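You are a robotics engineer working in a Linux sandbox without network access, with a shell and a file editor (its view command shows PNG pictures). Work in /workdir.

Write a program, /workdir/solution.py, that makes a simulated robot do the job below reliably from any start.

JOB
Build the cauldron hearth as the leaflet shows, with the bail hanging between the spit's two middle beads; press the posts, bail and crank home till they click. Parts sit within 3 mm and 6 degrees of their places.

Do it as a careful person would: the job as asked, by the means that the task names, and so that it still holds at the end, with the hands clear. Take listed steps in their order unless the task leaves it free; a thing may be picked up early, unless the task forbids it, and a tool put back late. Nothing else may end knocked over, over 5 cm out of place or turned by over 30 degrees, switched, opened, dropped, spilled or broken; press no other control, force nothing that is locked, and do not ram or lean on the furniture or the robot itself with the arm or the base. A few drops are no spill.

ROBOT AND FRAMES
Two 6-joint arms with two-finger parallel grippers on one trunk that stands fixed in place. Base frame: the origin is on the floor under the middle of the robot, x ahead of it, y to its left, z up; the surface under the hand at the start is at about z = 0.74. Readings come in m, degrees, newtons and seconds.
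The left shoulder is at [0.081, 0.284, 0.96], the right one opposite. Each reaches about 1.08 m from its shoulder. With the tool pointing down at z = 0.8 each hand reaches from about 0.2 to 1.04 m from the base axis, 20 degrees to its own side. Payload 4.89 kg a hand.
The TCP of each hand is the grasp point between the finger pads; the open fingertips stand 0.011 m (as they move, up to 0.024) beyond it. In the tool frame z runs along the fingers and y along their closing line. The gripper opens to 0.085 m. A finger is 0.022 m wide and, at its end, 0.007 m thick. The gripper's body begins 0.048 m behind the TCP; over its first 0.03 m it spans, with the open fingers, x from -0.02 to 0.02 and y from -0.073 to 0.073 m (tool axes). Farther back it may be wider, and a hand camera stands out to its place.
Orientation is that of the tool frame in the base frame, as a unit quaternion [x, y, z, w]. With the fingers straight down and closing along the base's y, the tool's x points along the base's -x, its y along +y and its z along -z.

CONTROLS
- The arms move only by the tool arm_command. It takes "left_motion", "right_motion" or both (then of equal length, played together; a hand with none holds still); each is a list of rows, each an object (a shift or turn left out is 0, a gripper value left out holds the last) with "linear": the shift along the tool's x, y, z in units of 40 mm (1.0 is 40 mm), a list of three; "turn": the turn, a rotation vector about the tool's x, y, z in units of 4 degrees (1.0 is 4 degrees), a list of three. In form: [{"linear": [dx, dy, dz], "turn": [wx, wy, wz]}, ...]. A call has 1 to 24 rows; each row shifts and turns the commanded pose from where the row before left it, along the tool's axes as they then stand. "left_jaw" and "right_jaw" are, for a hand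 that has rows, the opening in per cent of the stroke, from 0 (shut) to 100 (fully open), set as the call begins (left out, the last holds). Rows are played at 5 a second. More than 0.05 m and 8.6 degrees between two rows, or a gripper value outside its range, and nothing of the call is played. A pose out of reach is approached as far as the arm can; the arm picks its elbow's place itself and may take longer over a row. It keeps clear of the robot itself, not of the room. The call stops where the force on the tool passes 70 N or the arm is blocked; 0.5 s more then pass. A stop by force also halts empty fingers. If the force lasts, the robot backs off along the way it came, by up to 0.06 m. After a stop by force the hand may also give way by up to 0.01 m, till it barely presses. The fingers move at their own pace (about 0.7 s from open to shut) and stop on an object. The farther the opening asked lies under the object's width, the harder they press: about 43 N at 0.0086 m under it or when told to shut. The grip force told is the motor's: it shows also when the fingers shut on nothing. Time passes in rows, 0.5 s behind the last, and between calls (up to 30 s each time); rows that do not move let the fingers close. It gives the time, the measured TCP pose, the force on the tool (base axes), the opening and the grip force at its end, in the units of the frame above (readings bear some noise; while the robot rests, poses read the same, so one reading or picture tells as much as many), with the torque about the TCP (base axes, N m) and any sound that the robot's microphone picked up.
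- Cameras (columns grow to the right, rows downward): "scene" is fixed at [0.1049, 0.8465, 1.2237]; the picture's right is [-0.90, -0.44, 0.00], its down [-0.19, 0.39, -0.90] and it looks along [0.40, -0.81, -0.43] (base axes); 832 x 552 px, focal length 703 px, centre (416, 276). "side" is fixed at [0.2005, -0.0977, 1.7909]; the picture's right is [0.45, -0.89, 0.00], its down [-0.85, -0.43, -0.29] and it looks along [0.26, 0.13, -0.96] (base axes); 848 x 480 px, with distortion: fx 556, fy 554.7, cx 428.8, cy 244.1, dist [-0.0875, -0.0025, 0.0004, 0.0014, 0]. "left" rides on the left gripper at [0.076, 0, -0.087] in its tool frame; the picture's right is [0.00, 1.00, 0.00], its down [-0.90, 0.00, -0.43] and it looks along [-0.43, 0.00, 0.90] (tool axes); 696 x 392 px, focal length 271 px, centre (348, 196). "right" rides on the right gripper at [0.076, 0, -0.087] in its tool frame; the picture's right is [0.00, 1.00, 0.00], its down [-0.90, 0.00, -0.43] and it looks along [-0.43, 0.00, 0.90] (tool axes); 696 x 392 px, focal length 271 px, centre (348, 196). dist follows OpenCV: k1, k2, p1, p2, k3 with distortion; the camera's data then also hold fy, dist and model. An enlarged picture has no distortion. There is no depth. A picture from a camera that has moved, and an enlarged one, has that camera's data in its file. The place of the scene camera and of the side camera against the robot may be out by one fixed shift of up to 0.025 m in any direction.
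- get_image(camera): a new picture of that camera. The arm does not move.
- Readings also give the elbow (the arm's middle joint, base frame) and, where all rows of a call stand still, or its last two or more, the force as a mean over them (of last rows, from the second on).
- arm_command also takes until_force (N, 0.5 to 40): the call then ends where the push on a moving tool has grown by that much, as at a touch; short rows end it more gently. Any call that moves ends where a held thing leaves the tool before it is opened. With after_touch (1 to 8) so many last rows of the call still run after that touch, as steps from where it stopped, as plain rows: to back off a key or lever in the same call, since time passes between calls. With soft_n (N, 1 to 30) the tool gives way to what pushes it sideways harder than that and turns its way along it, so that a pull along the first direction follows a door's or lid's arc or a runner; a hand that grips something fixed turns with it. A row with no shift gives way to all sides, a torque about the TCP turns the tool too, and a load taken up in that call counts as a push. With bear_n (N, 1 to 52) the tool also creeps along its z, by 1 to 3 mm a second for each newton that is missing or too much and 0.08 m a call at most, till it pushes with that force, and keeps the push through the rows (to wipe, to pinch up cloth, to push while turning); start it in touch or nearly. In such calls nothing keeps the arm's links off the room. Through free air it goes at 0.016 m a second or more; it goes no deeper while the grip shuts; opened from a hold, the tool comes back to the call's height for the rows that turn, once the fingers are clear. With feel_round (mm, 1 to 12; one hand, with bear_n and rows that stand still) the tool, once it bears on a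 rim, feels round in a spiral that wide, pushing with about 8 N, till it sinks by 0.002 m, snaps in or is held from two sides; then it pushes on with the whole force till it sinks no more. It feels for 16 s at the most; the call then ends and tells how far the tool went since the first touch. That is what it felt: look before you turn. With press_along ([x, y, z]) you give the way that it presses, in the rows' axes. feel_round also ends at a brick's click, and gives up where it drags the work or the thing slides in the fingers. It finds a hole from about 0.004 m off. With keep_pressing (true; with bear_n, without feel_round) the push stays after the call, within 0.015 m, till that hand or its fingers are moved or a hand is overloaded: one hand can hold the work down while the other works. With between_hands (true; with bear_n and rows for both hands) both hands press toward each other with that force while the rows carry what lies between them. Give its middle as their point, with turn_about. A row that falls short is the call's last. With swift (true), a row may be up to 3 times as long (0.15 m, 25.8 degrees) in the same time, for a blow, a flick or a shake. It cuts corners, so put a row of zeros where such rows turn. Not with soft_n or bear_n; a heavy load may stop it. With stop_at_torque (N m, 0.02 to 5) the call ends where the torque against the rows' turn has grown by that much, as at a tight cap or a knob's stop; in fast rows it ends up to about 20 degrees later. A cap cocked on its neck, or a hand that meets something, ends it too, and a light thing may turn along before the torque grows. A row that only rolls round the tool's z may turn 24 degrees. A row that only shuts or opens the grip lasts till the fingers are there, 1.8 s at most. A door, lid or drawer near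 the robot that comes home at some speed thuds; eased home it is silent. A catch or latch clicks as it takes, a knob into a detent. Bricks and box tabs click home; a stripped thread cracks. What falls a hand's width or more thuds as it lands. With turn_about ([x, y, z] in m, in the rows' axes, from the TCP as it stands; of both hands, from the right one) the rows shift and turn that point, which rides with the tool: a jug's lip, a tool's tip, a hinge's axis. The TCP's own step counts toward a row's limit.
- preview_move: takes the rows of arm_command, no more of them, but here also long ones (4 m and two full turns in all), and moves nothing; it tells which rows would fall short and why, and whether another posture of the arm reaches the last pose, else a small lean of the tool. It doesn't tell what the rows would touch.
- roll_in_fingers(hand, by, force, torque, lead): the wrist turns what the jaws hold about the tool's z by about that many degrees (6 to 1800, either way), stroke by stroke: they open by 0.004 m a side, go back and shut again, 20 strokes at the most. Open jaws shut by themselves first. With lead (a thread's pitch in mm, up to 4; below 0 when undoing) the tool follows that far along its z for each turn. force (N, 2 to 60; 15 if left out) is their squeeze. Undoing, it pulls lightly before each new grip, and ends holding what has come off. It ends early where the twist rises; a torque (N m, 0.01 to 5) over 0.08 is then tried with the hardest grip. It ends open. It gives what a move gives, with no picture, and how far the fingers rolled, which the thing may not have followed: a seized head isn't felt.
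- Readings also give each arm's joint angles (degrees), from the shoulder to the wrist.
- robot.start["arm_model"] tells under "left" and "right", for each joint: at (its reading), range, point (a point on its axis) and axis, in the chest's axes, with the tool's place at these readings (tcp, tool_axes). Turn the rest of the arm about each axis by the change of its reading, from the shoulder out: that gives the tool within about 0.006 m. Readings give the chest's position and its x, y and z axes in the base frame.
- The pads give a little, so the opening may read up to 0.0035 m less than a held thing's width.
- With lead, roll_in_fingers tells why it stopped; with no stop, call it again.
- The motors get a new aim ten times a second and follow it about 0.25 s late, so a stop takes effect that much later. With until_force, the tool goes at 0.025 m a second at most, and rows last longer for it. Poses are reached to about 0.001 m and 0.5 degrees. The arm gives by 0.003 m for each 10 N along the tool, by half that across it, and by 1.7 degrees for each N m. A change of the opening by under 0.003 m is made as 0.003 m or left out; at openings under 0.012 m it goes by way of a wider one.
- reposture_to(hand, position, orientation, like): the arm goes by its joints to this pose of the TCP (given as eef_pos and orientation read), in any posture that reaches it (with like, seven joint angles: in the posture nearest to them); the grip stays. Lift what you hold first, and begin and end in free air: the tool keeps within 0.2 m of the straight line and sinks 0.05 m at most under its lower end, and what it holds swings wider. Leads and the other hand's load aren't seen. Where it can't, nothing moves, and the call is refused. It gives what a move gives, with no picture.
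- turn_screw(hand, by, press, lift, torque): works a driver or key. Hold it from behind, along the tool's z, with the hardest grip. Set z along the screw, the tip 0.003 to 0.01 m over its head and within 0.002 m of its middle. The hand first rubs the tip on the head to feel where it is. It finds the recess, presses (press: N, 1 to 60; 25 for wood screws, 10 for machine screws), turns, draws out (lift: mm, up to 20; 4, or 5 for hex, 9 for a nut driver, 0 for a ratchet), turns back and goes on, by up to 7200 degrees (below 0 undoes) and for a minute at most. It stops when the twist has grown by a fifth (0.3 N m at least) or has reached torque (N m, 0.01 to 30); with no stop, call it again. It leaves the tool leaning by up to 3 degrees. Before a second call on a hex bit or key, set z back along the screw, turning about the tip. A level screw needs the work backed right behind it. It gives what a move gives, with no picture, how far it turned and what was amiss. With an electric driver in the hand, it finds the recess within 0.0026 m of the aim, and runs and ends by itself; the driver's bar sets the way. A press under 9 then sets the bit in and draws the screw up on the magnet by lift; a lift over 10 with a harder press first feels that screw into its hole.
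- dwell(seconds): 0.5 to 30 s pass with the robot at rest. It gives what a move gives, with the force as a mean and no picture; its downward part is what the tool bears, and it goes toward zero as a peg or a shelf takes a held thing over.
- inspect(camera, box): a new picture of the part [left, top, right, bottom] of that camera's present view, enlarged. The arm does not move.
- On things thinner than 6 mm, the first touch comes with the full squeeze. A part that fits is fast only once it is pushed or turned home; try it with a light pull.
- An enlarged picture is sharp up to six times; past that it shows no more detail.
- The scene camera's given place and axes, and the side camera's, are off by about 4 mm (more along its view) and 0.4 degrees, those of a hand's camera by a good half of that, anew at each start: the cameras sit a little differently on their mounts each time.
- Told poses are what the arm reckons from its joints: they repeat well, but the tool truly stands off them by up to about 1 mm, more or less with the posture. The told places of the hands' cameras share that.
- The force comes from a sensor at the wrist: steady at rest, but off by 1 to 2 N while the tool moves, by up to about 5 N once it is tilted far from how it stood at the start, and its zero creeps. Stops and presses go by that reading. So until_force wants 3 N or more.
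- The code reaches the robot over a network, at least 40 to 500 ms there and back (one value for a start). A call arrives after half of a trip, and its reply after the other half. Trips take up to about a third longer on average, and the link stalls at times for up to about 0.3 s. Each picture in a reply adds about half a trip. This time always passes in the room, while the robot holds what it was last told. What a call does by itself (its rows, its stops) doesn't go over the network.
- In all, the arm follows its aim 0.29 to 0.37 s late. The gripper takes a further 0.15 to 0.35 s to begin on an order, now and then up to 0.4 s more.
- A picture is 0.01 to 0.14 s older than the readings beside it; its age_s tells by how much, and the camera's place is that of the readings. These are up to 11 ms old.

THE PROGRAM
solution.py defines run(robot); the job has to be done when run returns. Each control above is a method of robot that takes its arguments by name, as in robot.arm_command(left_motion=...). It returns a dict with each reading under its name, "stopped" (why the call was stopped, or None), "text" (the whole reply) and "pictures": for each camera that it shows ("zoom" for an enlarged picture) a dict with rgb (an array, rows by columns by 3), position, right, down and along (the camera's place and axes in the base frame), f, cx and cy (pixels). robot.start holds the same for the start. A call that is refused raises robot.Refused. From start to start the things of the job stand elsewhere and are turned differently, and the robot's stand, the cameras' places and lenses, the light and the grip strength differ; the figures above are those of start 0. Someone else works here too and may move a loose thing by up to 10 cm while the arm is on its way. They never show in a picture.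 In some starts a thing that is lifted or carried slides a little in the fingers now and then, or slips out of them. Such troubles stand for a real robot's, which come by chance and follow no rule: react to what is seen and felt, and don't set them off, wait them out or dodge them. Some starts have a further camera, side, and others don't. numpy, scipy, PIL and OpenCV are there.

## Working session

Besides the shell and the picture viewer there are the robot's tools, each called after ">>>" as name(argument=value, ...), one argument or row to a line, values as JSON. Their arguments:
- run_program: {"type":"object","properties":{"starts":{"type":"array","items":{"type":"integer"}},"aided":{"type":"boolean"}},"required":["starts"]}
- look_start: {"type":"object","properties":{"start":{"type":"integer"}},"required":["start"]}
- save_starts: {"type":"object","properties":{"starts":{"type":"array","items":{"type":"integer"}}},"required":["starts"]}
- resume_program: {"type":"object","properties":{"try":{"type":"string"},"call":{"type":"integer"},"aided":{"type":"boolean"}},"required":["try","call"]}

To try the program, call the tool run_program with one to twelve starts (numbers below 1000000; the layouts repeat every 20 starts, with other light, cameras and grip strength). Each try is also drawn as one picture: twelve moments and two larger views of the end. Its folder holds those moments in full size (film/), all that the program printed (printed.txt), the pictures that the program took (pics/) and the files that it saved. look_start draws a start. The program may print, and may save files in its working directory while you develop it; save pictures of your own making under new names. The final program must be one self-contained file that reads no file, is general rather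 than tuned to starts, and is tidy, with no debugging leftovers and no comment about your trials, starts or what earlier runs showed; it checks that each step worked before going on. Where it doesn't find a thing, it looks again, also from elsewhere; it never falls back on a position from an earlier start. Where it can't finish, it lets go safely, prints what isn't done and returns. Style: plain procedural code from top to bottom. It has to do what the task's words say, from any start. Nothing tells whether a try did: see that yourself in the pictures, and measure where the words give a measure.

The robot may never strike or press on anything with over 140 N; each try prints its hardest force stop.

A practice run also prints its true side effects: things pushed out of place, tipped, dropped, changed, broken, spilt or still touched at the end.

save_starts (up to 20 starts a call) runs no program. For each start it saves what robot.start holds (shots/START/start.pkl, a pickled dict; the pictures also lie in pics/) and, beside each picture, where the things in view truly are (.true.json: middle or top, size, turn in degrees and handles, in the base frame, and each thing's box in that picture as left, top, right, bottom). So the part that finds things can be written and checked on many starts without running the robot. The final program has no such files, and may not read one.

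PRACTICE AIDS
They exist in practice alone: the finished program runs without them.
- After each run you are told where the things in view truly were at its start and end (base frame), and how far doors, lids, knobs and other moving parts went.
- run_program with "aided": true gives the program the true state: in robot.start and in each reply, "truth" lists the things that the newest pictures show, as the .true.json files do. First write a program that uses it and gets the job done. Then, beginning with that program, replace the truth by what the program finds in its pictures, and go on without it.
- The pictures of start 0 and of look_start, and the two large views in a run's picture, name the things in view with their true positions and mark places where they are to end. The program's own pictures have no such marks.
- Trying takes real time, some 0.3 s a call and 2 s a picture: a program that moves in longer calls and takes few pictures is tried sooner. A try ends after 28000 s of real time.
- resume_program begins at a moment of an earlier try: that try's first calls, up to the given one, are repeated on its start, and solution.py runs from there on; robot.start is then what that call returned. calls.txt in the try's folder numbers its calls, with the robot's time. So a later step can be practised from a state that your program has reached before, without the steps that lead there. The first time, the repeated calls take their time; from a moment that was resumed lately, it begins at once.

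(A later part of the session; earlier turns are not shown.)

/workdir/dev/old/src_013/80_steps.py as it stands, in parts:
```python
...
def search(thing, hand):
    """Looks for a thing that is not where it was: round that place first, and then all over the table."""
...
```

>>> run_program(
  starts=[112,113,114,115,116,117,118,119,111,110,109,108],
)

```text
start 112: the program ran to its end; ended at 1701 s after 906 calls; force stops 0; side effects: none; picture: runs/032_start112/film.png
truly, at the start (base frame, m): hearth base middle [0.595, -0.024, 0.757], turned -96.0 degrees; fire light middle [0.484, 0.174, 0.762], turned 74.0 degrees; hearth stone middle [0.516, 0.316, 0.753], turned -86.0 degrees; hearth stone middle [0.664, 0.156, 0.753], turned 7.0 degrees; hearth stone middle [0.502, 0.242, 0.753], turned -38.0 degrees; hearth stone middle [0.629, 0.103, 0.753], turned -118.0 degrees; hearth stone middle [0.559, 0.315, 0.753], turned -4.0 degrees; small pumpkin middle [0.596, 0.205, 0.758], turned 36.0 degrees; small pumpkin middle [0.737, 0.276, 0.758], turned 36.0 degrees; toy broom middle [0.693, 0.192, 0.792], turned -96.0 degrees; headstone middle [0.699, 0.256, 0.771], turned -96.0 degrees; lugged cauldron middle [0.56, -0.195, 0.769], turned 122.0 degrees; potion plug middle [0.457, -0.315, 0.77], turned 21.0 degrees; beaded spit middle [0.459, -0.022, 0.762], turned 174.0 degrees; big spit gear middle [0.639, -0.347, 0.751], turned -161.0 degrees; little spit gear middle [0.461, -0.378, 0.749], turned -17.0 degrees
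truly, at the end (base frame, m): hearth base middle [0.595, -0.026, 0.757], turned -96.0 degrees; fire light middle [0.595, -0.026, 0.773], turned 108.0 degrees; hearth stone middle [0.603, -0.062, 0.769], turned 136.0 degrees; hearth stone middle [0.61, 0.006, 0.769], turned -76.0 degrees; hearth stone middle [0.569, -0.002, 0.769], turned -21.0 degrees; hearth stone middle [0.631, -0.03, 0.769], turned -154.0 degrees; hearth stone middle [0.564, -0.044, 0.769], turned 40.0 degrees; small pumpkin middle [0.558, 0.054, 0.774], turned 17.0 degrees; small pumpkin middle [0.542, -0.097, 0.774], turned 7.0 degrees; toy broom middle [0.649, 0.045, 0.808], turned -118.0 degrees; headstone middle [0.635, -0.103, 0.777], turned -96.0 degrees; lugged cauldron middle [0.595, -0.027, 0.828], turned 174.0 degrees; potion plug middle [0.595, -0.027, 0.84], turned 86.0 degrees; beaded spit middle [0.593, -0.039, 0.894], turned 168.0 degrees; big spit gear middle [0.586, -0.108, 0.893], turned -6.0 degrees; little spit gear middle [0.585, -0.119, 0.893], turned -6.0 degrees
Trying again, as the little gear is not to be made out in the fingers.
Trying again, as the little gear is not on the spit.
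Trying again, as the little gear is not where it was.
Trying again, as the little gear is not where it was.
Trying again, as the little gear is not where it was.
Stopped, as the little gear is not where it was. Not done: little gear, crank.

start 113: the program ran to its end; ended at 1608 s after 787 calls; force stops 0; side effects: none; picture: runs/032_start113/film.png
truly, at the start (base frame, m): hearth base middle [0.43, -0.007, 0.757], turned -90.0 degrees; fire light middle [0.33, 0.283, 0.762], turned 86.0 degrees; hearth stone middle [0.252, 0.347, 0.753], turned -70.0 degrees; hearth stone middle [0.243, 0.122, 0.753], turned 164.0 degrees; hearth stone middle [0.256, 0.207, 0.753], turned 164.0 degrees; hearth stone middle [0.44, 0.176, 0.753], turned 160.0 degrees; hearth stone middle [0.265, 0.28, 0.753], turned 132.0 degrees; small pumpkin middle [0.452, 0.325, 0.758], turned 5.0 degrees; small pumpkin middle [0.391, 0.306, 0.758], turned -60.0 degrees; toy broom middle [0.505, 0.218, 0.792], turned -90.0 degrees; headstone middle [0.505, 0.283, 0.771], turned -90.0 degrees; lugged cauldron middle [0.374, -0.19, 0.769], turned 165.0 degrees; potion plug middle [0.402, -0.403, 0.764], turned -35.0 degrees; beaded spit middle [0.295, -0.019, 0.762], turned 180.0 degrees; big spit gear middle [0.401, -0.329, 0.751], turned 157.0 degrees; little spit gear middle [0.244, -0.076, 0.751], turned -70.0 degrees
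truly, at the end (base frame, m): hearth base middle [0.427, -0.004, 0.757], turned -93.0 degrees; fire light middle [0.427, -0.004, 0.773], turned 115.0 degrees; hearth stone middle [0.436, -0.039, 0.769], turned 92.0 degrees; hearth stone middle [0.44, 0.029, 0.769], turned -104.0 degrees; hearth stone middle [0.399, 0.019, 0.769], turned 84.0 degrees; hearth stone middle [0.462, -0.006, 0.769], turned 149.0 degrees; hearth stone middle [0.396, -0.024, 0.769], turned -96.0 degrees; small pumpkin middle [0.376, -0.078, 0.774], turned -41.0 degrees; small pumpkin middle [0.385, 0.074, 0.774], turned -87.0 degrees; toy broom middle [0.477, 0.069, 0.808], turned -109.0 degrees; headstone middle [0.471, -0.079, 0.777], turned -93.0 degrees; lugged cauldron middle [0.428, -0.003, 0.828], turned 177.0 degrees; potion plug middle [0.427, -0.003, 0.84], turned 27.0 degrees; beaded spit middle [0.426, -0.015, 0.893], turned 176.0 degrees; big spit gear middle [0.422, -0.085, 0.893], turned -4.0 degrees; little spit gear middle [0.421, -0.095, 0.893], turned -3.0 degrees
The hearth is built.

start 114: the program ran to its end; ended at 1898 s after 924 calls; force stops 0; side effects: none; picture: runs/032_start114/film.png
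truly, at the start (base frame, m): hearth base middle [0.442, 0.017, 0.757], turned -91.0 degrees; fire light middle [0.281, 0.335, 0.762], turned 0.0 degrees; hearth stone middle [0.27, 0.243, 0.753], turned 175.0 degrees; hearth stone middle [0.393, 0.351, 0.753], turned 153.0 degrees; hearth stone middle [0.606, 0.256, 0.753], turned 69.0 degrees; hearth stone middle [0.266, 0.207, 0.753], turned 10.0 degrees; hearth stone middle [0.264, 0.417, 0.747], turned -59.0 degrees; small pumpkin middle [0.439, 0.372, 0.758], turned 10.0 degrees; small pumpkin middle [0.416, 0.198, 0.758], turned 40.0 degrees; toy broom middle [0.521, 0.241, 0.792], turned -91.0 degrees; headstone middle [0.522, 0.306, 0.771], turned -91.0 degrees; lugged cauldron middle [0.395, -0.166, 0.769], turned -59.0 degrees; potion plug middle [0.319, -0.249, 0.77], turned -80.0 degrees; beaded spit middle [0.307, 0.008, 0.762], turned 179.0 degrees; big spit gear middle [0.279, -0.188, 0.751], turned -158.0 degrees; little spit gear middle [0.441, -0.251, 0.751], turned 71.0 degrees
truly, at the end (base frame, m): hearth base middle [0.442, 0.023, 0.757], turned -89.0 degrees; fire light middle [0.441, 0.023, 0.773], turned 20.0 degrees; hearth stone middle [0.412, 0.044, 0.769], turned -151.0 degrees; hearth stone middle [0.413, 0.001, 0.769], turned 27.0 degrees; hearth stone middle [0.478, 0.024, 0.769], turned 124.0 degrees; hearth stone middle [0.452, 0.057, 0.769], turned -26.0 degrees; hearth stone middle [0.453, -0.011, 0.769], turned 89.0 degrees; small pumpkin middle [0.397, -0.054, 0.774], turned -27.0 degrees; small pumpkin middle [0.395, 0.098, 0.774], turned 26.0 degrees; toy broom middle [0.487, 0.099, 0.808], turned -124.0 degrees; headstone middle [0.491, -0.048, 0.777], turned -89.0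 degrees; lugged cauldron middle [0.442, 0.022, 0.828], turned -179.0 degrees; potion plug middle [0.441, 0.022, 0.84], turned 149.0 degrees; beaded spit middle [0.442, 0.011, 0.894], turned -179.0 degrees; big spit gear middle [0.443, -0.058, 0.893], turned -179.0 degrees; little spit gear middle [0.443, -0.068, 0.893], turned -179.0 degrees
Trying again, as the left hand was stopped: stopped in row 4 (left hand): the held thing left the tool; the commanded pose is now the measured one.
Trying again, as the crank does not go onto the spit.
The hearth is built.

start 115: the program ran to its end; ended at 1493 s after 786 calls; force stops 0; side effects: none; picture: runs/032_start115/film.png
truly, at the start (base frame, m): hearth base middle [0.52, -0.014, 0.757], turned -88.0 degrees; fire light middle [0.394, 0.175, 0.762], turned 118.0 degrees; hearth stone middle [0.626, 0.258, 0.753], turned -178.0 degrees; hearth stone middle [0.524, 0.177, 0.753], turned -131.0 degrees; hearth stone middle [0.494, 0.342, 0.753], turned 91.0 degrees; hearth stone middle [0.511, 0.121, 0.753], turned 134.0 degrees; hearth stone middle [0.384, 0.115, 0.753], turned 133.0 degrees; small pumpkin middle [0.354, 0.318, 0.758], turned 122.0 degrees; small pumpkin middle [0.538, 0.226, 0.758], turned 160.0 degrees; toy broom middle [0.587, 0.214, 0.792], turned -88.0 degrees; headstone middle [0.585, 0.278, 0.771], turned -88.0 degrees; lugged cauldron middle [0.466, -0.188, 0.769], turned 120.0 degrees; potion plug middle [0.342, -0.116, 0.77], turned -95.0 degrees; beaded spit middle [0.386, -0.031, 0.762], turned -178.0 degrees; big spit gear middle [0.41, -0.309, 0.751], turned -94.0 degrees; little spit gear middle [0.387, -0.188, 0.751], turned -101.0 degrees
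truly, at the end (base frame, m): hearth base middle [0.518, -0.009, 0.757], turned -87.0 degrees; fire light middle [0.518, -0.009, 0.773], turned 164.0 degrees; hearth stone middle [0.491, -0.032, 0.769], turned -126.0 degrees; hearth stone middle [0.528, 0.026, 0.769], turned -79.0 degrees; hearth stone middle [0.531, -0.042, 0.769], turned -54.0 degrees; hearth stone middle [0.554, -0.008, 0.769], turned 77.0 degrees; hearth stone middle [0.488, 0.011, 0.769], turned 83.0 degrees; small pumpkin middle [0.476, -0.088, 0.774], turned 72.0 degrees; small pumpkin middle [0.468, 0.064, 0.774], turned 148.0 degrees; toy broom middle [0.561, 0.069, 0.808], turned -105.0 degrees; headstone middle [0.569, -0.078, 0.777], turned -87.0 degrees; lugged cauldron middle [0.518, -0.009, 0.828], turned -177.0 degrees; potion plug middle [0.518, -0.009, 0.84], turned -30.0 degrees; beaded spit middle [0.519, -0.02, 0.894], turned -177.0 degrees; big spit gear middle [0.522, -0.089, 0.893], turned 3.0 degrees; little spit gear middle [0.523, -0.1, 0.893], turned 3.0 degrees
The hearth is built.

start 116: the program ran to its end; ended at 1486 s after 765 calls; force stops 0; side effects: none; picture: runs/032_start116/film.png
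truly, at the start (base frame, m): hearth base middle [0.43, 0.143, 0.757], turned -90.0 degrees; fire light middle [0.339, 0.494, 0.762], turned 65.0 degrees; hearth stone middle [0.304, 0.373, 0.753], turned 26.0 degrees; hearth stone middle [0.554, 0.412, 0.753], turned 68.0 degrees; hearth stone middle [0.248, 0.249, 0.753], turned -111.0 degrees; hearth stone middle [0.46, 0.469, 0.753], turned -113.0 degrees; hearth stone middle [0.243, 0.365, 0.753], turned -108.0 degrees; small pumpkin middle [0.43, 0.333, 0.758], turned 55.0 degrees; small pumpkin middle [0.357, 0.32, 0.758], turned 116.0 degrees; toy broom middle [0.505, 0.368, 0.792], turned -90.0 degrees; headstone middle [0.505, 0.433, 0.771], turned -90.0 degrees; lugged cauldron middle [0.354, -0.018, 0.769], turned 72.0 degrees; potion plug middle [0.399, -0.2, 0.77], turned -8.0 degrees; beaded spit middle [0.295, 0.131, 0.762], turned 180.0 degrees; big spit gear middle [0.527, 0.099, 0.751], turned -95.0 degrees; little spit gear middle [0.348, -0.101, 0.751], turned 171.0 degrees
truly, at the end (base frame, m): hearth base middle [0.428, 0.147, 0.757], turned -89.0 degrees; fire light middle [0.427, 0.147, 0.773], turned 7.0 degrees; hearth stone middle [0.439, 0.181, 0.769], turned -31.0 degrees; hearth stone middle [0.399, 0.126, 0.769], turned 119.0 degrees; hearth stone middle [0.464, 0.148, 0.769], turned 177.0 degrees; hearth stone middle [0.439, 0.113, 0.769], turned 73.0 degrees; hearth stone middle [0.399, 0.168, 0.769], turned -149.0 degrees; small pumpkin middle [0.383, 0.07, 0.774], turned 14.0 degrees; small pumpkin middle [0.381, 0.222, 0.774], turned 106.0 degrees; toy broom middle [0.473, 0.223, 0.808], turned -112.0 degrees; headstone middle [0.477, 0.076, 0.777], turned -89.0 degrees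; lugged cauldron middle [0.427, 0.146, 0.828], turned 1.0 degrees; potion plug middle [0.428, 0.146, 0.84], turned -30.0 degrees; beaded spit middle [0.428, 0.135, 0.894], turned -179.0 degrees; big spit gear middle [0.429, 0.066, 0.893], turned -177.0 degrees; little spit gear middle [0.429, 0.056, 0.893], turned -178.0 degrees
The hearth is built.

start 117: the program ran to its end; ended at 1636 s after 765 calls; force stops 0; side effects: none; picture: runs/032_start117/film.png
truly, at the start (base frame, m): hearth base middle [0.588, 0.087, 0.757], turned -89.0 degrees; fire light middle [0.459, 0.331, 0.762], turned 88.0 degrees; hearth stone middle [0.409, 0.387, 0.753], turned -6.0 degrees; hearth stone middle [0.555, 0.463, 0.747], turned 132.0 degrees; hearth stone middle [0.386, 0.466, 0.747], turned 121.0 degrees; hearth stone middle [0.401, 0.22, 0.753], turned 50.0 degrees; hearth stone middle [0.56, 0.224, 0.753], turned -138.0 degrees; small pumpkin middle [0.506, 0.354, 0.758], turned 167.0 degrees; small pumpkin middle [0.559, 0.402, 0.758], turned 62.0 degrees; toy broom middle [0.659, 0.314, 0.792], turned -89.0 degrees; headstone middle [0.658, 0.379, 0.771], turned -89.0 degrees; lugged cauldron middle [0.561, -0.088, 0.769], turned 1.0 degrees; potion plug middle [0.566, -0.283, 0.768], turned -58.0 degrees; beaded spit middle [0.453, 0.073, 0.762], turned -179.0 degrees; big spit gear middle [0.488, -0.215, 0.751], turned -39.0 degrees; little spit gear middle [0.484, -0.067, 0.751], turned -114.0 degrees
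truly, at the end (base frame, m): hearth base middle [0.589, 0.087, 0.757], turned -89.0 degrees; fire light middle [0.589, 0.086, 0.773], turned 83.0 degrees; hearth stone middle [0.56, 0.107, 0.769], turned -107.0 degrees; hearth stone middle [0.561, 0.065, 0.769], turned 97.0 degrees; hearth stone middle [0.601, 0.052, 0.769], turned -33.0 degrees; hearth stone middle [0.6, 0.121, 0.769], turned 130.0 degrees; hearth stone middle [0.625, 0.087, 0.769], turned -90.0 degrees; small pumpkin middle [0.542, 0.162, 0.774], turned 145.0 degrees; small pumpkin middle [0.545, 0.01, 0.774], turned 28.0 degrees; toy broom middle [0.633, 0.163, 0.808], turned -71.0 degrees; headstone middle [0.639, 0.016, 0.777], turned -89.0 degrees; lugged cauldron middle [0.589, 0.087, 0.828], turned 1.0 degrees; potion plug middle [0.59, 0.087, 0.84], turned -29.0 degrees; beaded spit middle [0.589, 0.075, 0.894], turned -179.0 degrees; big spit gear middle [0.591, 0.006, 0.893], turned 3.0 degrees; little spit gear middle [0.591, -0.005, 0.893], turned 2.0 degrees
Trying again, as the light is not where it was.
The hearth is built.

start 118: the program ran to its end; ended at 1595 s after 884 calls; force stops 0; side effects: none; picture: runs/032_start118/film.png
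truly, at the start (base frame, m): hearth base middle [0.634, -0.032, 0.757], turned -87.0 degrees; fire light middle [0.555, 0.244, 0.762], turned -130.0 degrees; hearth stone middle [0.429, 0.263, 0.753], turned 119.0 degrees; hearth stone middle [0.626, 0.184, 0.753], turned -68.0 degrees; hearth stone middle [0.516, 0.154, 0.753], turned 176.0 degrees; hearth stone middle [0.731, 0.322, 0.753], turned 176.0 degrees; hearth stone middle [0.752, 0.251, 0.753], turned -67.0 degrees; small pumpkin middle [0.436, 0.193, 0.758], turned 96.0 degrees; small pumpkin middle [0.516, 0.302, 0.758], turned 174.0 degrees; toy broom middle [0.695, 0.197, 0.792], turned -87.0 degrees; headstone middle [0.691, 0.262, 0.771], turned -87.0 degrees; lugged cauldron middle [0.544, -0.231, 0.769], turned -55.0 degrees; potion plug middle [0.814, -0.292, 0.77], turned -168.0 degrees; beaded spit middle [0.5, -0.052, 0.762], turned -177.0 degrees; big spit gear middle [0.434, -0.041, 0.749], turned 53.0 degrees; little spit gear middle [0.645, -0.301, 0.751], turned -13.0 degrees
truly, at the end (base frame, m): hearth base middle [0.634, -0.029, 0.757], turned -87.0 degrees; fire light middle [0.634, -0.029, 0.773], turned -95.0 degrees; hearth stone middle [0.606, -0.051, 0.769], turned 5.0 degrees; hearth stone middle [0.644, 0.006, 0.769], turned 170.0 degrees; hearth stone middle [0.671, -0.027, 0.769], turned -147.0 degrees; hearth stone middle [0.647, -0.063, 0.769], turned -177.0 degrees; hearth stone middle [0.605, -0.01, 0.769], turned -75.0 degrees; small pumpkin middle [0.584, 0.044, 0.774], turned 81.0 degrees; small pumpkin middle [0.592, -0.107, 0.774], turned 146.0 degrees; toy broom middle [0.676, 0.049, 0.808], turned -105.0 degrees; headstone middle [0.686, -0.099, 0.777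], turned -87.0 degrees; lugged cauldron middle [0.635, -0.029, 0.828], turned 3.0 degrees; potion plug middle [0.635, -0.029, 0.84], turned -86.0 degrees; beaded spit middle [0.635, -0.04, 0.893], turned -177.0 degrees; big spit gear middle [0.639, -0.109, 0.893], turned -178.0 degrees; little spit gear middle [0.64, -0.12, 0.893], turned -177.0 degrees
Trying again, as the stone is not where it was.
The hearth is built.

start 119: the program ran to its end; ended at 2987 s after 1269 calls; force stops 0; side effects: none; picture: runs/032_start119/film.png
truly, at the start (base frame, m): hearth base middle [0.668, 0.038, 0.757], turned -92.0 degrees; fire light middle [0.682, 0.196, 0.762], turned 80.0 degrees; hearth stone middle [0.84, 0.316, 0.753], turned -90.0 degrees; hearth stone middle [0.486, 0.175, 0.753], turned 160.0 degrees; hearth stone middle [0.496, 0.228, 0.753], turned 85.0 degrees; hearth stone middle [0.58, 0.343, 0.753], turned 78.0 degrees; hearth stone middle [0.548, 0.387, 0.753], turned 10.0 degrees; small pumpkin middle [0.668, 0.405, 0.756], turned 118.0 degrees; small pumpkin middle [0.64, 0.354, 0.758], turned -3.0 degrees; toy broom middle [0.749, 0.261, 0.792], turned -92.0 degrees; headstone middle [0.751, 0.326, 0.771], turned -92.0 degrees; lugged cauldron middle [0.575, -0.141, 0.769], turned 141.0 degrees; potion plug middle [0.634, -0.333, 0.768], turned -14.0 degrees; beaded spit middle [0.533, 0.03, 0.762], turned 178.0 degrees; big spit gear middle [0.712, -0.283, 0.751], turned -24.0 degrees; little spit gear middle [0.773, -0.215, 0.751], turned -119.0 degrees
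truly, at the end (base frame, m): hearth base middle [0.669, 0.038, 0.757], turned -91.0 degrees; fire light middle [0.669, 0.039, 0.773], turned 51.0 degrees; hearth stone middle [0.639, 0.018, 0.769], turned 174.0 degrees; hearth stone middle [0.705, 0.037, 0.769], turned 160.0 degrees; hearth stone middle [0.681, 0.072, 0.769], turned -16.0 degrees; hearth stone middle [0.641, 0.06, 0.769], turned 93.0 degrees; hearth stone middle [0.679, 0.004, 0.769], turned -17.0 degrees; small pumpkin middle [0.621, -0.037, 0.774], turned -14.0 degrees; small pumpkin middle [0.625, 0.115, 0.774], turned -56.0 degrees; toy broom middle [0.717, 0.114, 0.808], turned -105.0 degrees; headstone middle [0.715, -0.035, 0.777], turned -91.0 degrees; lugged cauldron middle [0.669, 0.039, 0.828], turned 179.0 degrees; potion plug middle [0.669, 0.039, 0.84], turned 30.0 degrees; beaded spit middle [0.669, 0.027, 0.894], turned 178.0 degrees; big spit gear middle [0.667, -0.042, 0.893], turned 178.0 degrees; little spit gear middle [0.666, -0.053, 0.893], turned -1.0 degrees
Trying again, as the plug is not where it was.
Trying again, as not to be seen: stone.
Trying again, as not to be seen: stone.
Trying again, as not to be seen: stone.
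Trying again, as not to be seen: stone.
Trying again, as not to be seen: stone.
Stopped, as not to be seen: stone. Not done: stone.

start 111: the program ran to its end; ended at 2322 s after 1199 calls; force stops 0; side effects: none; picture: runs/032_start111/film.png
truly, at the start (base frame, m): hearth base middle [0.617, -0.018, 0.757], turned -87.0 degrees; fire light middle [0.403, 0.265, 0.76], turned 84.0 degrees; hearth stone middle [0.592, 0.326, 0.753], turned -78.0 degrees; hearth stone middle [0.634, 0.301, 0.753], turned -178.0 degrees; hearth stone middle [0.536, 0.209, 0.753], turned 138.0 degrees; hearth stone middle [0.443, 0.339, 0.752], turned 52.0 degrees; hearth stone middle [0.703, 0.35, 0.752], turned -26.0 degrees; small pumpkin middle [0.726, 0.255, 0.758], turned -176.0 degrees; small pumpkin middle [0.537, 0.299, 0.758], turned 43.0 degrees; toy broom middle [0.681, 0.211, 0.792], turned -87.0 degrees; headstone middle [0.677, 0.276, 0.771], turned -87.0 degrees; lugged cauldron middle [0.596, -0.194, 0.769], turned 3.0 degrees; potion plug middle [0.664, -0.287, 0.77], turned 86.0 degrees; beaded spit middle [0.483, -0.036, 0.762], turned -177.0 degrees; big spit gear middle [0.54, -0.371, 0.751], turned -119.0 degrees; little spit gear middle [0.571, -0.311, 0.751], turned 153.0 degrees
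truly, at the end (base frame, m): hearth base middle [0.621, -0.013, 0.757], turned -89.0 degrees; fire light middle [0.621, -0.013, 0.773], turned 112.0 degrees; hearth stone middle [0.592, 0.007, 0.769], turned -49.0 degrees; hearth stone middle [0.631, 0.021, 0.769], turned 85.0 degrees; hearth stone middle [0.658, -0.012, 0.769], turned 129.0 degrees; hearth stone middle [0.593, -0.035, 0.769], turned 29.0 degrees; hearth stone middle [0.633, -0.047, 0.769], turned -103.0 degrees; small pumpkin middle [0.577, -0.091, 0.774], turned 134.0 degrees; small pumpkin middle [0.573, 0.061, 0.774], turned 24.0 degrees; toy broom middle [0.665, 0.064, 0.808], turned -85.0 degrees; headstone middle [0.671, -0.084, 0.777], turned -88.0 degrees; lugged cauldron middle [0.621, -0.013, 0.828], turned 1.0 degrees; potion plug middle [0.62, -0.013, 0.84], turned 92.0 degrees; beaded spit middle [0.621, -0.024, 0.894], turned 1.0 degrees; big spit gear middle [0.623, -0.094, 0.893], turned 1.0 degrees; little spit gear middle [0.623, -0.104, 0.893], turned 1.0 degrees
Trying again, as the left hand was stopped: stopped in row 9 (left hand): the held thing left the tool; the commanded pose is now the measured one.
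Trying again, as the stone does not sit in its place.
Trying again, as the pumpkin does not sit in its place.
Trying again, as the big gear is not where it was.
Trying again, as the right hand was stopped: stopped in row 20 (right hand): the held thing left the tool; the commanded pose is now the measured one.
The hearth is built.

start 110: the program ran to its end; ended at 1849 s after 921 calls; force stops 0; side effects: none; picture: runs/032_start110/film.png
truly, at the start (base frame, m): hearth base middle [0.557, -0.034, 0.757], turned -85.0 degrees; fire light middle [0.402, 0.097, 0.762], turned -23.0 degrees; hearth stone middle [0.46, 0.241, 0.753], turned -79.0 degrees; hearth stone middle [0.556, 0.135, 0.753], turned -126.0 degrees; hearth stone middle [0.377, 0.27, 0.753], turned 168.0 degrees; hearth stone middle [0.659, 0.305, 0.753], turned -162.0 degrees; hearth stone middle [0.4, 0.204, 0.753], turned 118.0 degrees; small pumpkin middle [0.69, 0.224, 0.758], turned -99.0 degrees; small pumpkin middle [0.537, 0.332, 0.756], turned 62.0 degrees; toy broom middle [0.613, 0.197, 0.792], turned -85.0 degrees; headstone middle [0.607, 0.261, 0.771], turned -85.0 degrees; lugged cauldron middle [0.533, -0.196, 0.769], turned -156.0 degrees; potion plug middle [0.709, -0.303, 0.77], turned -173.0 degrees; beaded spit middle [0.424, -0.057, 0.762], turned -175.0 degrees; big spit gear middle [0.515, -0.278, 0.751], turned 22.0 degrees; little spit gear middle [0.596, -0.271, 0.751], turned -32.0 degrees
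truly, at the end (base frame, m): hearth base middle [0.558, -0.031, 0.757], turned -83.0 degrees; fire light middle [0.557, -0.032, 0.773], turned 37.0 degrees; hearth stone middle [0.526, -0.014, 0.769], turned -48.0 degrees; hearth stone middle [0.594, -0.027, 0.769], turned -165.0 degrees; hearth stone middle [0.531, -0.056, 0.769], turned -136.0 degrees; hearth stone middle [0.573, -0.064, 0.769], turned 75.0 degrees; hearth stone middle [0.565, 0.004, 0.769], turned 16.0 degrees; small pumpkin middle [0.503, 0.039, 0.774], turned -26.0 degrees; small pumpkin middle [0.521, -0.112, 0.774], turned 88.0 degrees; toy broom middle [0.595, 0.05, 0.808], turned -95.0 degrees; headstone middle [0.614, -0.097, 0.777], turned -83.0 degrees; lugged cauldron middle [0.558, -0.031, 0.828], turned 7.0 degrees; potion plug middle [0.557, -0.031, 0.84], turned 38.0 degrees; beaded spit middle [0.559, -0.043, 0.894], turned -175.0 degrees; big spit gear middle [0.567, -0.111, 0.893], turned 7.0 degrees; little spit gear middle [0.569, -0.121, 0.893], turned 7.0 degrees
Trying again, as the left hand was stopped: stopped in row 5 (left hand): the held thing left the tool; the commanded pose is now the measured one.
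Trying again, as there is no grip for the pumpkin.
The hearth is built.

start 109: the program ran to its end; ended at 1665 s after 854 calls; force stops 0; side effects: none; picture: runs/032_start109/film.png
truly, at the start (base frame, m): hearth base middle [0.48, 0.043, 0.757], turned -90.0 degrees; fire light middle [0.577, 0.412, 0.76], turned 44.0 degrees; hearth stone middle [0.292, 0.162, 0.753], turned 50.0 degrees; hearth stone middle [0.497, 0.349, 0.753], turned -143.0 degrees; hearth stone middle [0.319, 0.24, 0.753], turned 137.0 degrees; hearth stone middle [0.512, 0.4, 0.753], turned -106.0 degrees; hearth stone middle [0.456, 0.407, 0.752], turned -94.0 degrees; small pumpkin middle [0.38, 0.417, 0.752], turned 104.0 degrees; small pumpkin middle [0.455, 0.176, 0.758], turned 144.0 degrees; toy broom middle [0.555, 0.268, 0.792], turned -90.0 degrees; headstone middle [0.555, 0.333, 0.771], turned -90.0 degrees; lugged cauldron middle [0.369, -0.131, 0.769], turned -162.0 degrees; potion plug middle [0.402, -0.287, 0.77], turned -74.0 degrees; beaded spit middle [0.345, 0.031, 0.762], turned 180.0 degrees; big spit gear middle [0.28, -0.164, 0.749], turned -21.0 degrees; little spit gear middle [0.51, -0.289, 0.751], turned -21.0 degrees
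truly, at the end (base frame, m): hearth base middle [0.483, 0.048, 0.757], turned -90.0 degrees; fire light middle [0.483, 0.047, 0.773], turned 40.0 degrees; hearth stone middle [0.519, 0.048, 0.769], turned 71.0 degrees; hearth stone middle [0.454, 0.069, 0.769], turned 170.0 degrees; hearth stone middle [0.494, 0.082, 0.769], turned -158.0 degrees; hearth stone middle [0.453, 0.027, 0.769], turned -61.0 degrees; hearth stone middle [0.493, 0.013, 0.769], turned 128.0 degrees; small pumpkin middle [0.436, -0.028, 0.774], turned 14.0 degrees; small pumpkin middle [0.437, 0.124, 0.774], turned 149.0 degrees; toy broom middle [0.529, 0.123, 0.808], turned -110.0 degrees; headstone middle [0.53, -0.025, 0.777], turned -90.0 degrees; lugged cauldron middle [0.483, 0.048, 0.828], turned 180.0 degrees; potion plug middle [0.483, 0.048, 0.84], turned -30.0 degrees; beaded spit middle [0.482, 0.037, 0.894], turned 179.0 degrees; big spit gear middle [0.482, -0.033, 0.893], turned -1.0 degrees; little spit gear middle [0.481, -0.044, 0.893], turned 0.0 degrees
Trying again, as the right hand was stopped: stopped in row 6 (right hand): the held thing left the tool; the commanded pose is now the measured one.
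The hearth is built.

start 108: the program ran to its end; ended at 1420 s after 783 calls; force stops 0; side effects: none; picture: runs/032_start108/film.png
truly, at the start (base frame, m): hearth base middle [0.531, -0.03, 0.757], turned -87.0 degrees; fire light middle [0.634, 0.308, 0.762], turned 18.0 degrees; hearth stone middle [0.385, 0.206, 0.753], turned 108.0 degrees; hearth stone middle [0.328, 0.132, 0.752], turned -80.0 degrees; hearth stone middle [0.432, 0.221, 0.753], turned 152.0 degrees; hearth stone middle [0.51, 0.208, 0.753], turned -32.0 degrees; hearth stone middle [0.455, 0.093, 0.753], turned -172.0 degrees; small pumpkin middle [0.385, 0.359, 0.752], turned 77.0 degrees; small pumpkin middle [0.667, 0.233, 0.758], turned 123.0 degrees; toy broom middle [0.594, 0.199, 0.792], turned -87.0 degrees; headstone middle [0.59, 0.264, 0.771], turned -87.0 degrees; lugged cauldron middle [0.493, -0.196, 0.769], turned -16.0 degrees; potion plug middle [0.45, -0.38, 0.77], turned -171.0 degrees; beaded spit middle [0.397, -0.049, 0.762], turned -177.0 degrees; big spit gear middle [0.356, -0.291, 0.751], turned 172.0 degrees; little spit gear middle [0.409, -0.18, 0.751], turned -115.0 degrees
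truly, at the end (base frame, m): hearth base middle [0.534, -0.03, 0.757], turned -87.0 degrees; fire light middle [0.534, -0.03, 0.773], turned 10.0 degrees; hearth stone middle [0.547, -0.063, 0.769], turned 96.0 degrees; hearth stone middle [0.504, -0.011, 0.769], turned -85.0 degrees; hearth stone middle [0.506, -0.053, 0.769], turned 25.0 degrees; hearth stone middle [0.543, 0.005, 0.769], turned -137.0 degrees; hearth stone middle [0.57, -0.028, 0.769], turned -123.0 degrees; small pumpkin middle [0.492, -0.108, 0.774], turned 95.0 degrees; small pumpkin middle [0.483, 0.043, 0.774], turned 165.0 degrees; toy broom middle [0.575, 0.049, 0.808], turned -99.0 degrees; headstone middle [0.586, -0.099, 0.777], turned -87.0 degrees; lugged cauldron middle [0.534, -0.031, 0.828], turned 3.0 degrees; potion plug middle [0.534, -0.031, 0.84], turned -87.0 degrees; beaded spit middle [0.535, -0.041, 0.894], turned -176.0 degrees; big spit gear middle [0.539, -0.111, 0.893], turned 3.0 degrees; little spit gear middle [0.54, -0.121, 0.893], turned 4.0 degrees
Trying again, as the left hand has no free way.
The hearth is built.
```

```bash
cd /workdir/runs; grep -n "still" 032_start119/log.txt | cut -c1-110 | head -20; grep -h "still" 032_start*/log.txt | python3 -c "
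import sys,re
rows=[]
for l in sys.stdin:
    m=re.search(r'still (\w+) \[(.*)\] ([\d.]+)',l); s=[float(x) for x in m.group(2).split()]
    rows.append((max(s,default=1)+float(m.group(3)),m.group(1),max(s,default=1),float(m.group(3))))
print(len(rows)); print(sorted(rows)[:14])"; sed -n '/STEP little gear/,$p' 032_start112/log.txt | grep -v "still\|  push" | cut -c1-200 | head -50
```

```text
151:[1018s c460] still pumpkin [0.99 0.97 0.84 0.94] 0.6
152:[1018s c460] still pumpkin [0.95 0.87 0.97 0.92] 0.54
156:[1018s c460] still broom [0.91 0.88 0.84 0.87] 0.5
160:[1018s c460] still headstone [0.78 0.86 0.64 0.59] 0.48
162:[1018s c460] still stone [0.73 0.76 0.48 0.66] 0.69
163:[1018s c460] still stone [0.77 0.58 0.7 ] 0.71
164:[1018s c460] still stone [0.81 0.76 0.52 0.56] 0.75
165:[1018s c460] still stone [0.81 0.52 0.68 0.65] 0.73
166:[1018s c460] still stone [0.78 0.63 0.52 0.61] 0.71
308:[1846s c803] still pumpkin [0.96 0.99 0.9  0.94] 0.58
309:[1846s c803] still pumpkin [0.91 0.91 0.92 0.97] 0.57
310:[1846s c803] still broom [0.89 0.86 0.91 0.85] 0.48
311:[1846s c803] still headstone [0.74 0.78 0.65 0.39] 0.43
312:[1846s c803] still stone [0.84 0.71 0.53] 0.65
313:[1846s c803] still stone [0.41 0.22] 0.03
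314:[1846s c803] still stone [0.72 0.8  0.6  0.63] 0.73
315:[1846s c803] still stone [0.9  0.55 0.71 0.76] 0.68
316:[1846s c803] still stone [0.76 0.81 0.61] 0.6
318:[2045s c885] still pumpkin [0.97 0.99 0.74 0.89] 0.61
319:[2045s c885] still pumpkin [0.97 0.77 0.85 0.97] 0.55
271
[(0.43999999999999995, 'stone', 0.41, 0.03), (1.0999999999999999, 'headstone', 0.69, 0.41), (1.1, 'headstone', 0.7, 0.4), (1.11, 'headstone', 0.67, 0.44), (1.14, 'headstone', 0.69, 0.45), (1.16, 'headstone', 0.72, 0.44), (1.19, 'headstone', 0.76, 0.43), (1.2, 'headstone', 0.76, 0.44), (1.21, 'headstone', 0.78, 0.43), (1.22, 'headstone', 0.75, 0.47), (1.22, 'stone', 0.5, 0.72), (1.22, 'stone', 0.87, 0.35), (1.23, 'headstone', 0.78, 0.45), (1.23, 'headstone', 0.78, 0.45)]
[1026s c565] STEP little gear
[1043s c569] refit little gear 0.56 0.46 moved [ 0.197 -1.175 -0.196] tilt 18.1 16 
[1051s c570] grip little gear right cost 1.44 tilt 17 [ 0.462 -0.382  0.775] in part [-0.559  0.    -0.829] 0.010400000000000001
[1058s c574] closed 0.0109 30.5 [-0.58  0.8   0.99] [-0.02   0.14   0.448]
[1060s c575] put down little gear [ 0.473 -0.223  0.752] tilt 0 tool 34
[1066s c577]   let go at [-0.2 -0.  -4.6  0.   0.1 -0. ] 9.8
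[1076s c586] refit little gear 0.64 0.47 moved [0.547 0.247 0.01 ] tilt 0.2 16 
[1087s c590] grip little gear right cost 4.93 tilt 34 [ 0.474 -0.218  0.775] in part [-0.559  0.    -0.829] 0.010400000000000001
[1093s c594] closed 0.0109 30.4 [-0.92  0.27  1.03] [ 0.423 -0.268 -0.11 ]
[1104s c599] measure_ little gear [0.57 0.5 ] [0.55 0.67] part [-0.  -0.   0.1 -0.   0.   0. ] host [-0.9  0.7 -0.5  0.2  0.3  0.3] 1 7
[1109s c602] measure_ little gear [0.53 0.47] [0.64 0.67] part [ 0.6 -0.1 -0.1 -0.   0.   0. ] host [ 0.2  0.1 -0.4  0.2  0.3  0.1] 0 7
[1120s c608] measure_ little gear [0.46 0.46] [0.62 0.65] part [-0.1  0.  -0.2 -0.   0.   0. ] host [ 0.7  0.4 -0.7  0.1  0.  -0.3] 0 7
[1120s c608] TROUBLE the little gear is not to be made out in the fingers ['attempt', 'slide_on', 'start_on', 'measure']
[1172s c643] refit crank 0.71 0.7 moved [ 0.21  -0.049 -0.001] tilt 90.1 2 
[1183s c646] sits_ spit [0.86 0.87] [0.58 0.67] part [ 0.2  0.4  0.2  0.4  3.2 -0.1] host [ 0.2  0.1  0.1 -0.   0.  -0.1] 0 2
[1183s c646] SITS spit [-0.1  0.2  0.1  0.4  3.2 -0.1]
[1183s c648] sits_ little gear [0.58 0.39] [0.95 0.88] part [-0.9  1.3  1.4  0.8  0.5  0.6] host [-0.6  0.3  1.1  0.   0.1 -0.1] 0 8
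[1183s c648] SITS little gear [-0.2  1.   0.3  0.8  0.4  0.7]
[1183s c648] ON SPIT little gear 15.1 0.0 False
[1249s c682] sits_ spit [0.77 0.88] [0.58 0.7 ] part [-0.6 -0.1  0.1  0.5  4.1  0.1] host [-0.   0.7  0.  -0.   0.   0.1] 1 2
[1249s c682] SITS spit [-0.6 -0.9  0.1  0.5  4.1  0. ]
[1249s c684] sits_ little gear [0.51 0.55] [0.58 0.81] part [ 12.5  -9.3  -4.6  -4.6  -1.2 -10.7] host [-0.6 -1.9 -0.1  0.1  0.1  0.1] 1 8
[1256s c686] sits_ little gear [0.35 0.16 0.47] [0.82 0.8  0.8 ] part [ 15.4  -7.5  -7.2   2.6   0.2 -12. ] host [ 0.1  2.3  0.1  0.1  0.1 -0.1] 1 8
[1256s c686] SITS little gear None
[1256s c686] TROUBLE the little gear is not on the spit ['attempt', 'slide_on']
[1310s c721] refit crank 0.67 0.71 moved [-0.142  0.17   0.004] tilt 90.0 50 
[1310s c721] refit little gear 0.08 0.18 moved [ 1.717 -2.292  6.27 ] tilt 93.6 2 LEANS
[1431s c773] found little gear [ 0.585 -0.113  0.894] 89
[1467s c777] refit little gear 0.43 0.0 moved [-0.004 -0.796 -0.912] tilt 89.6 2 LEANS
[1467s c777] TROUBLE the little gear is not where it was ['attempt', 'slide_on', 'start_on', 'take']
[1518s c812] refit crank 0.7 0.7 moved [ 0.089 -0.061 -0.011] tilt 90.0 2 
[1518s c812] refit little gear 0.44 0.39 moved [ 0.442  0.245 -1.162] tilt 90.9 16 LEANS
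[1539s c816] refit little gear 0.44 0.0 moved [-0.73  -1.756  0.774] tilt 89.7 2 LEANS
[1539s c816] TROUBLE the little gear is not where it was ['attempt', 'slide_on', 'start_on', 'take']
[1586s c848] refit crank 0.7 0.69 moved [ 0.006 -0.01   0.01 ] tilt 90.1 2 
[1586s c848] refit little gear 0.45 0.37 moved [-0.085 -0.204  0.379] tilt 91.0 16 LEANS
[1609s c855] refit little gear 0.43 0.0 moved [-0.387 -0.808  0.618] tilt 94.3 2 LEANS
[1609s c855] TROUBLE the little gear is not where it was ['attempt', 'slide_on', 'start_on', 'take']
[1660s c890] refit crank 0.69 0.7 moved [-0.086  0.076 -0.005] tilt 90.0 2 
[1660s c890] refit little gear 0.42 0.39 moved [-0.023  0.915  0.158] tilt 95.2 16 LEANS
[1684s c897] refit little gear 0.42 0.0 moved [-0.515 -0.702  0.476] tilt 99.6 2 LEANS
[1684s c897] TROUBLE the little gear is not where it was ['attempt', 'slide_on', 'start_on', 'take']
```

```bash
cd /workdir/runs; ls 032_start112 | grep -i "little.*jpg" | tr '\n' ' '; cat ../dev/st.py; sed -n '/STEP little gear/,$p' 032_start112/log.txt | grep "  push" | cut -c1-120 | tail -12
```

```text
071_refit_littlegear.jpg 072_refit_littlegear.jpg 073_measure_littlegear.jpg 074_measure_littlegear.jpg 075_measure_littlegear.jpg 077_sits_littlegear.jpg 079_sits_littlegear.jpg 080_sits_littlegear.jpg 081_refit_littlegear.jpg 082_refit_littlegear.jpg 083_refit_littlegear.jpg 084_refit_littlegear.jpg import sys,glob,cv2,numpy as np
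run=sys.argv[1]; ims=[]
for n in sys.argv[2:]:
    r=run
    if ':' in n: r,n=n.split(':')
    ims.append(cv2.imread(glob.glob(f'/workdir/runs/{r}/{int(n):03d}_*.jpg')[0]))
W=max(i.shape[1] for i in ims)
cv2.imwrite('/tmp/a.png',np.vstack([np.pad(i,((0,2),(0,W-i.shape[1]),(0,0))) for i in ims]))
[1212s c658]   push 18.1 [-0.  -0.  -0.1] [0. 0. 0.] 0.0 False
[1214s c659]   push 15.9 [ 0.6 -0.1 -0. ] [0. 0. 0.] 0.1 False
[1215s c660]   push 14.1 [-0.1  0.   0.1] [-0.1 -0.2  0. ] 1.2 False
[1216s c661]   push 14.2 [-0.1  0.   0.1] [-0.3 -0.9  0. ] 3.8 False
[1218s c662]   push 14.1 [-0.2  0.   0.1] [-0.3 -1.1  0. ] 8.8 False
[1219s c663]   push 14.0 [ 0.1 -0.  -0.1] [-0.3 -1.4  0. ] 13.8 False
[1220s c664]   push 13.6 [-0.1  0.  -0. ] [-0.3 -2.2 -0.4] 18.1 False
[1222s c665]   push 11.5 [-0.4  0.  -0. ] [-0.3 -1.9 -0.4] 17.6 False
[1223s c666]   push 8.7 [-0.1  0.  -0. ] [-0.5 -1.2 -0.4] 17.5 False
[1224s c667]   push 5.8 [-0.2  0.  -0.1] [-0.2 -0.7 -0.3] 17.5 False
[1226s c668]   push -0.2 [ 0.1 -0.   0.3] [ 0.1  1.1 -0.4] 14.4 False
```

```bash
cd /workdir/dev; python3 st.py 032_start112 75 77 79 80
```

```text
(no output)
```

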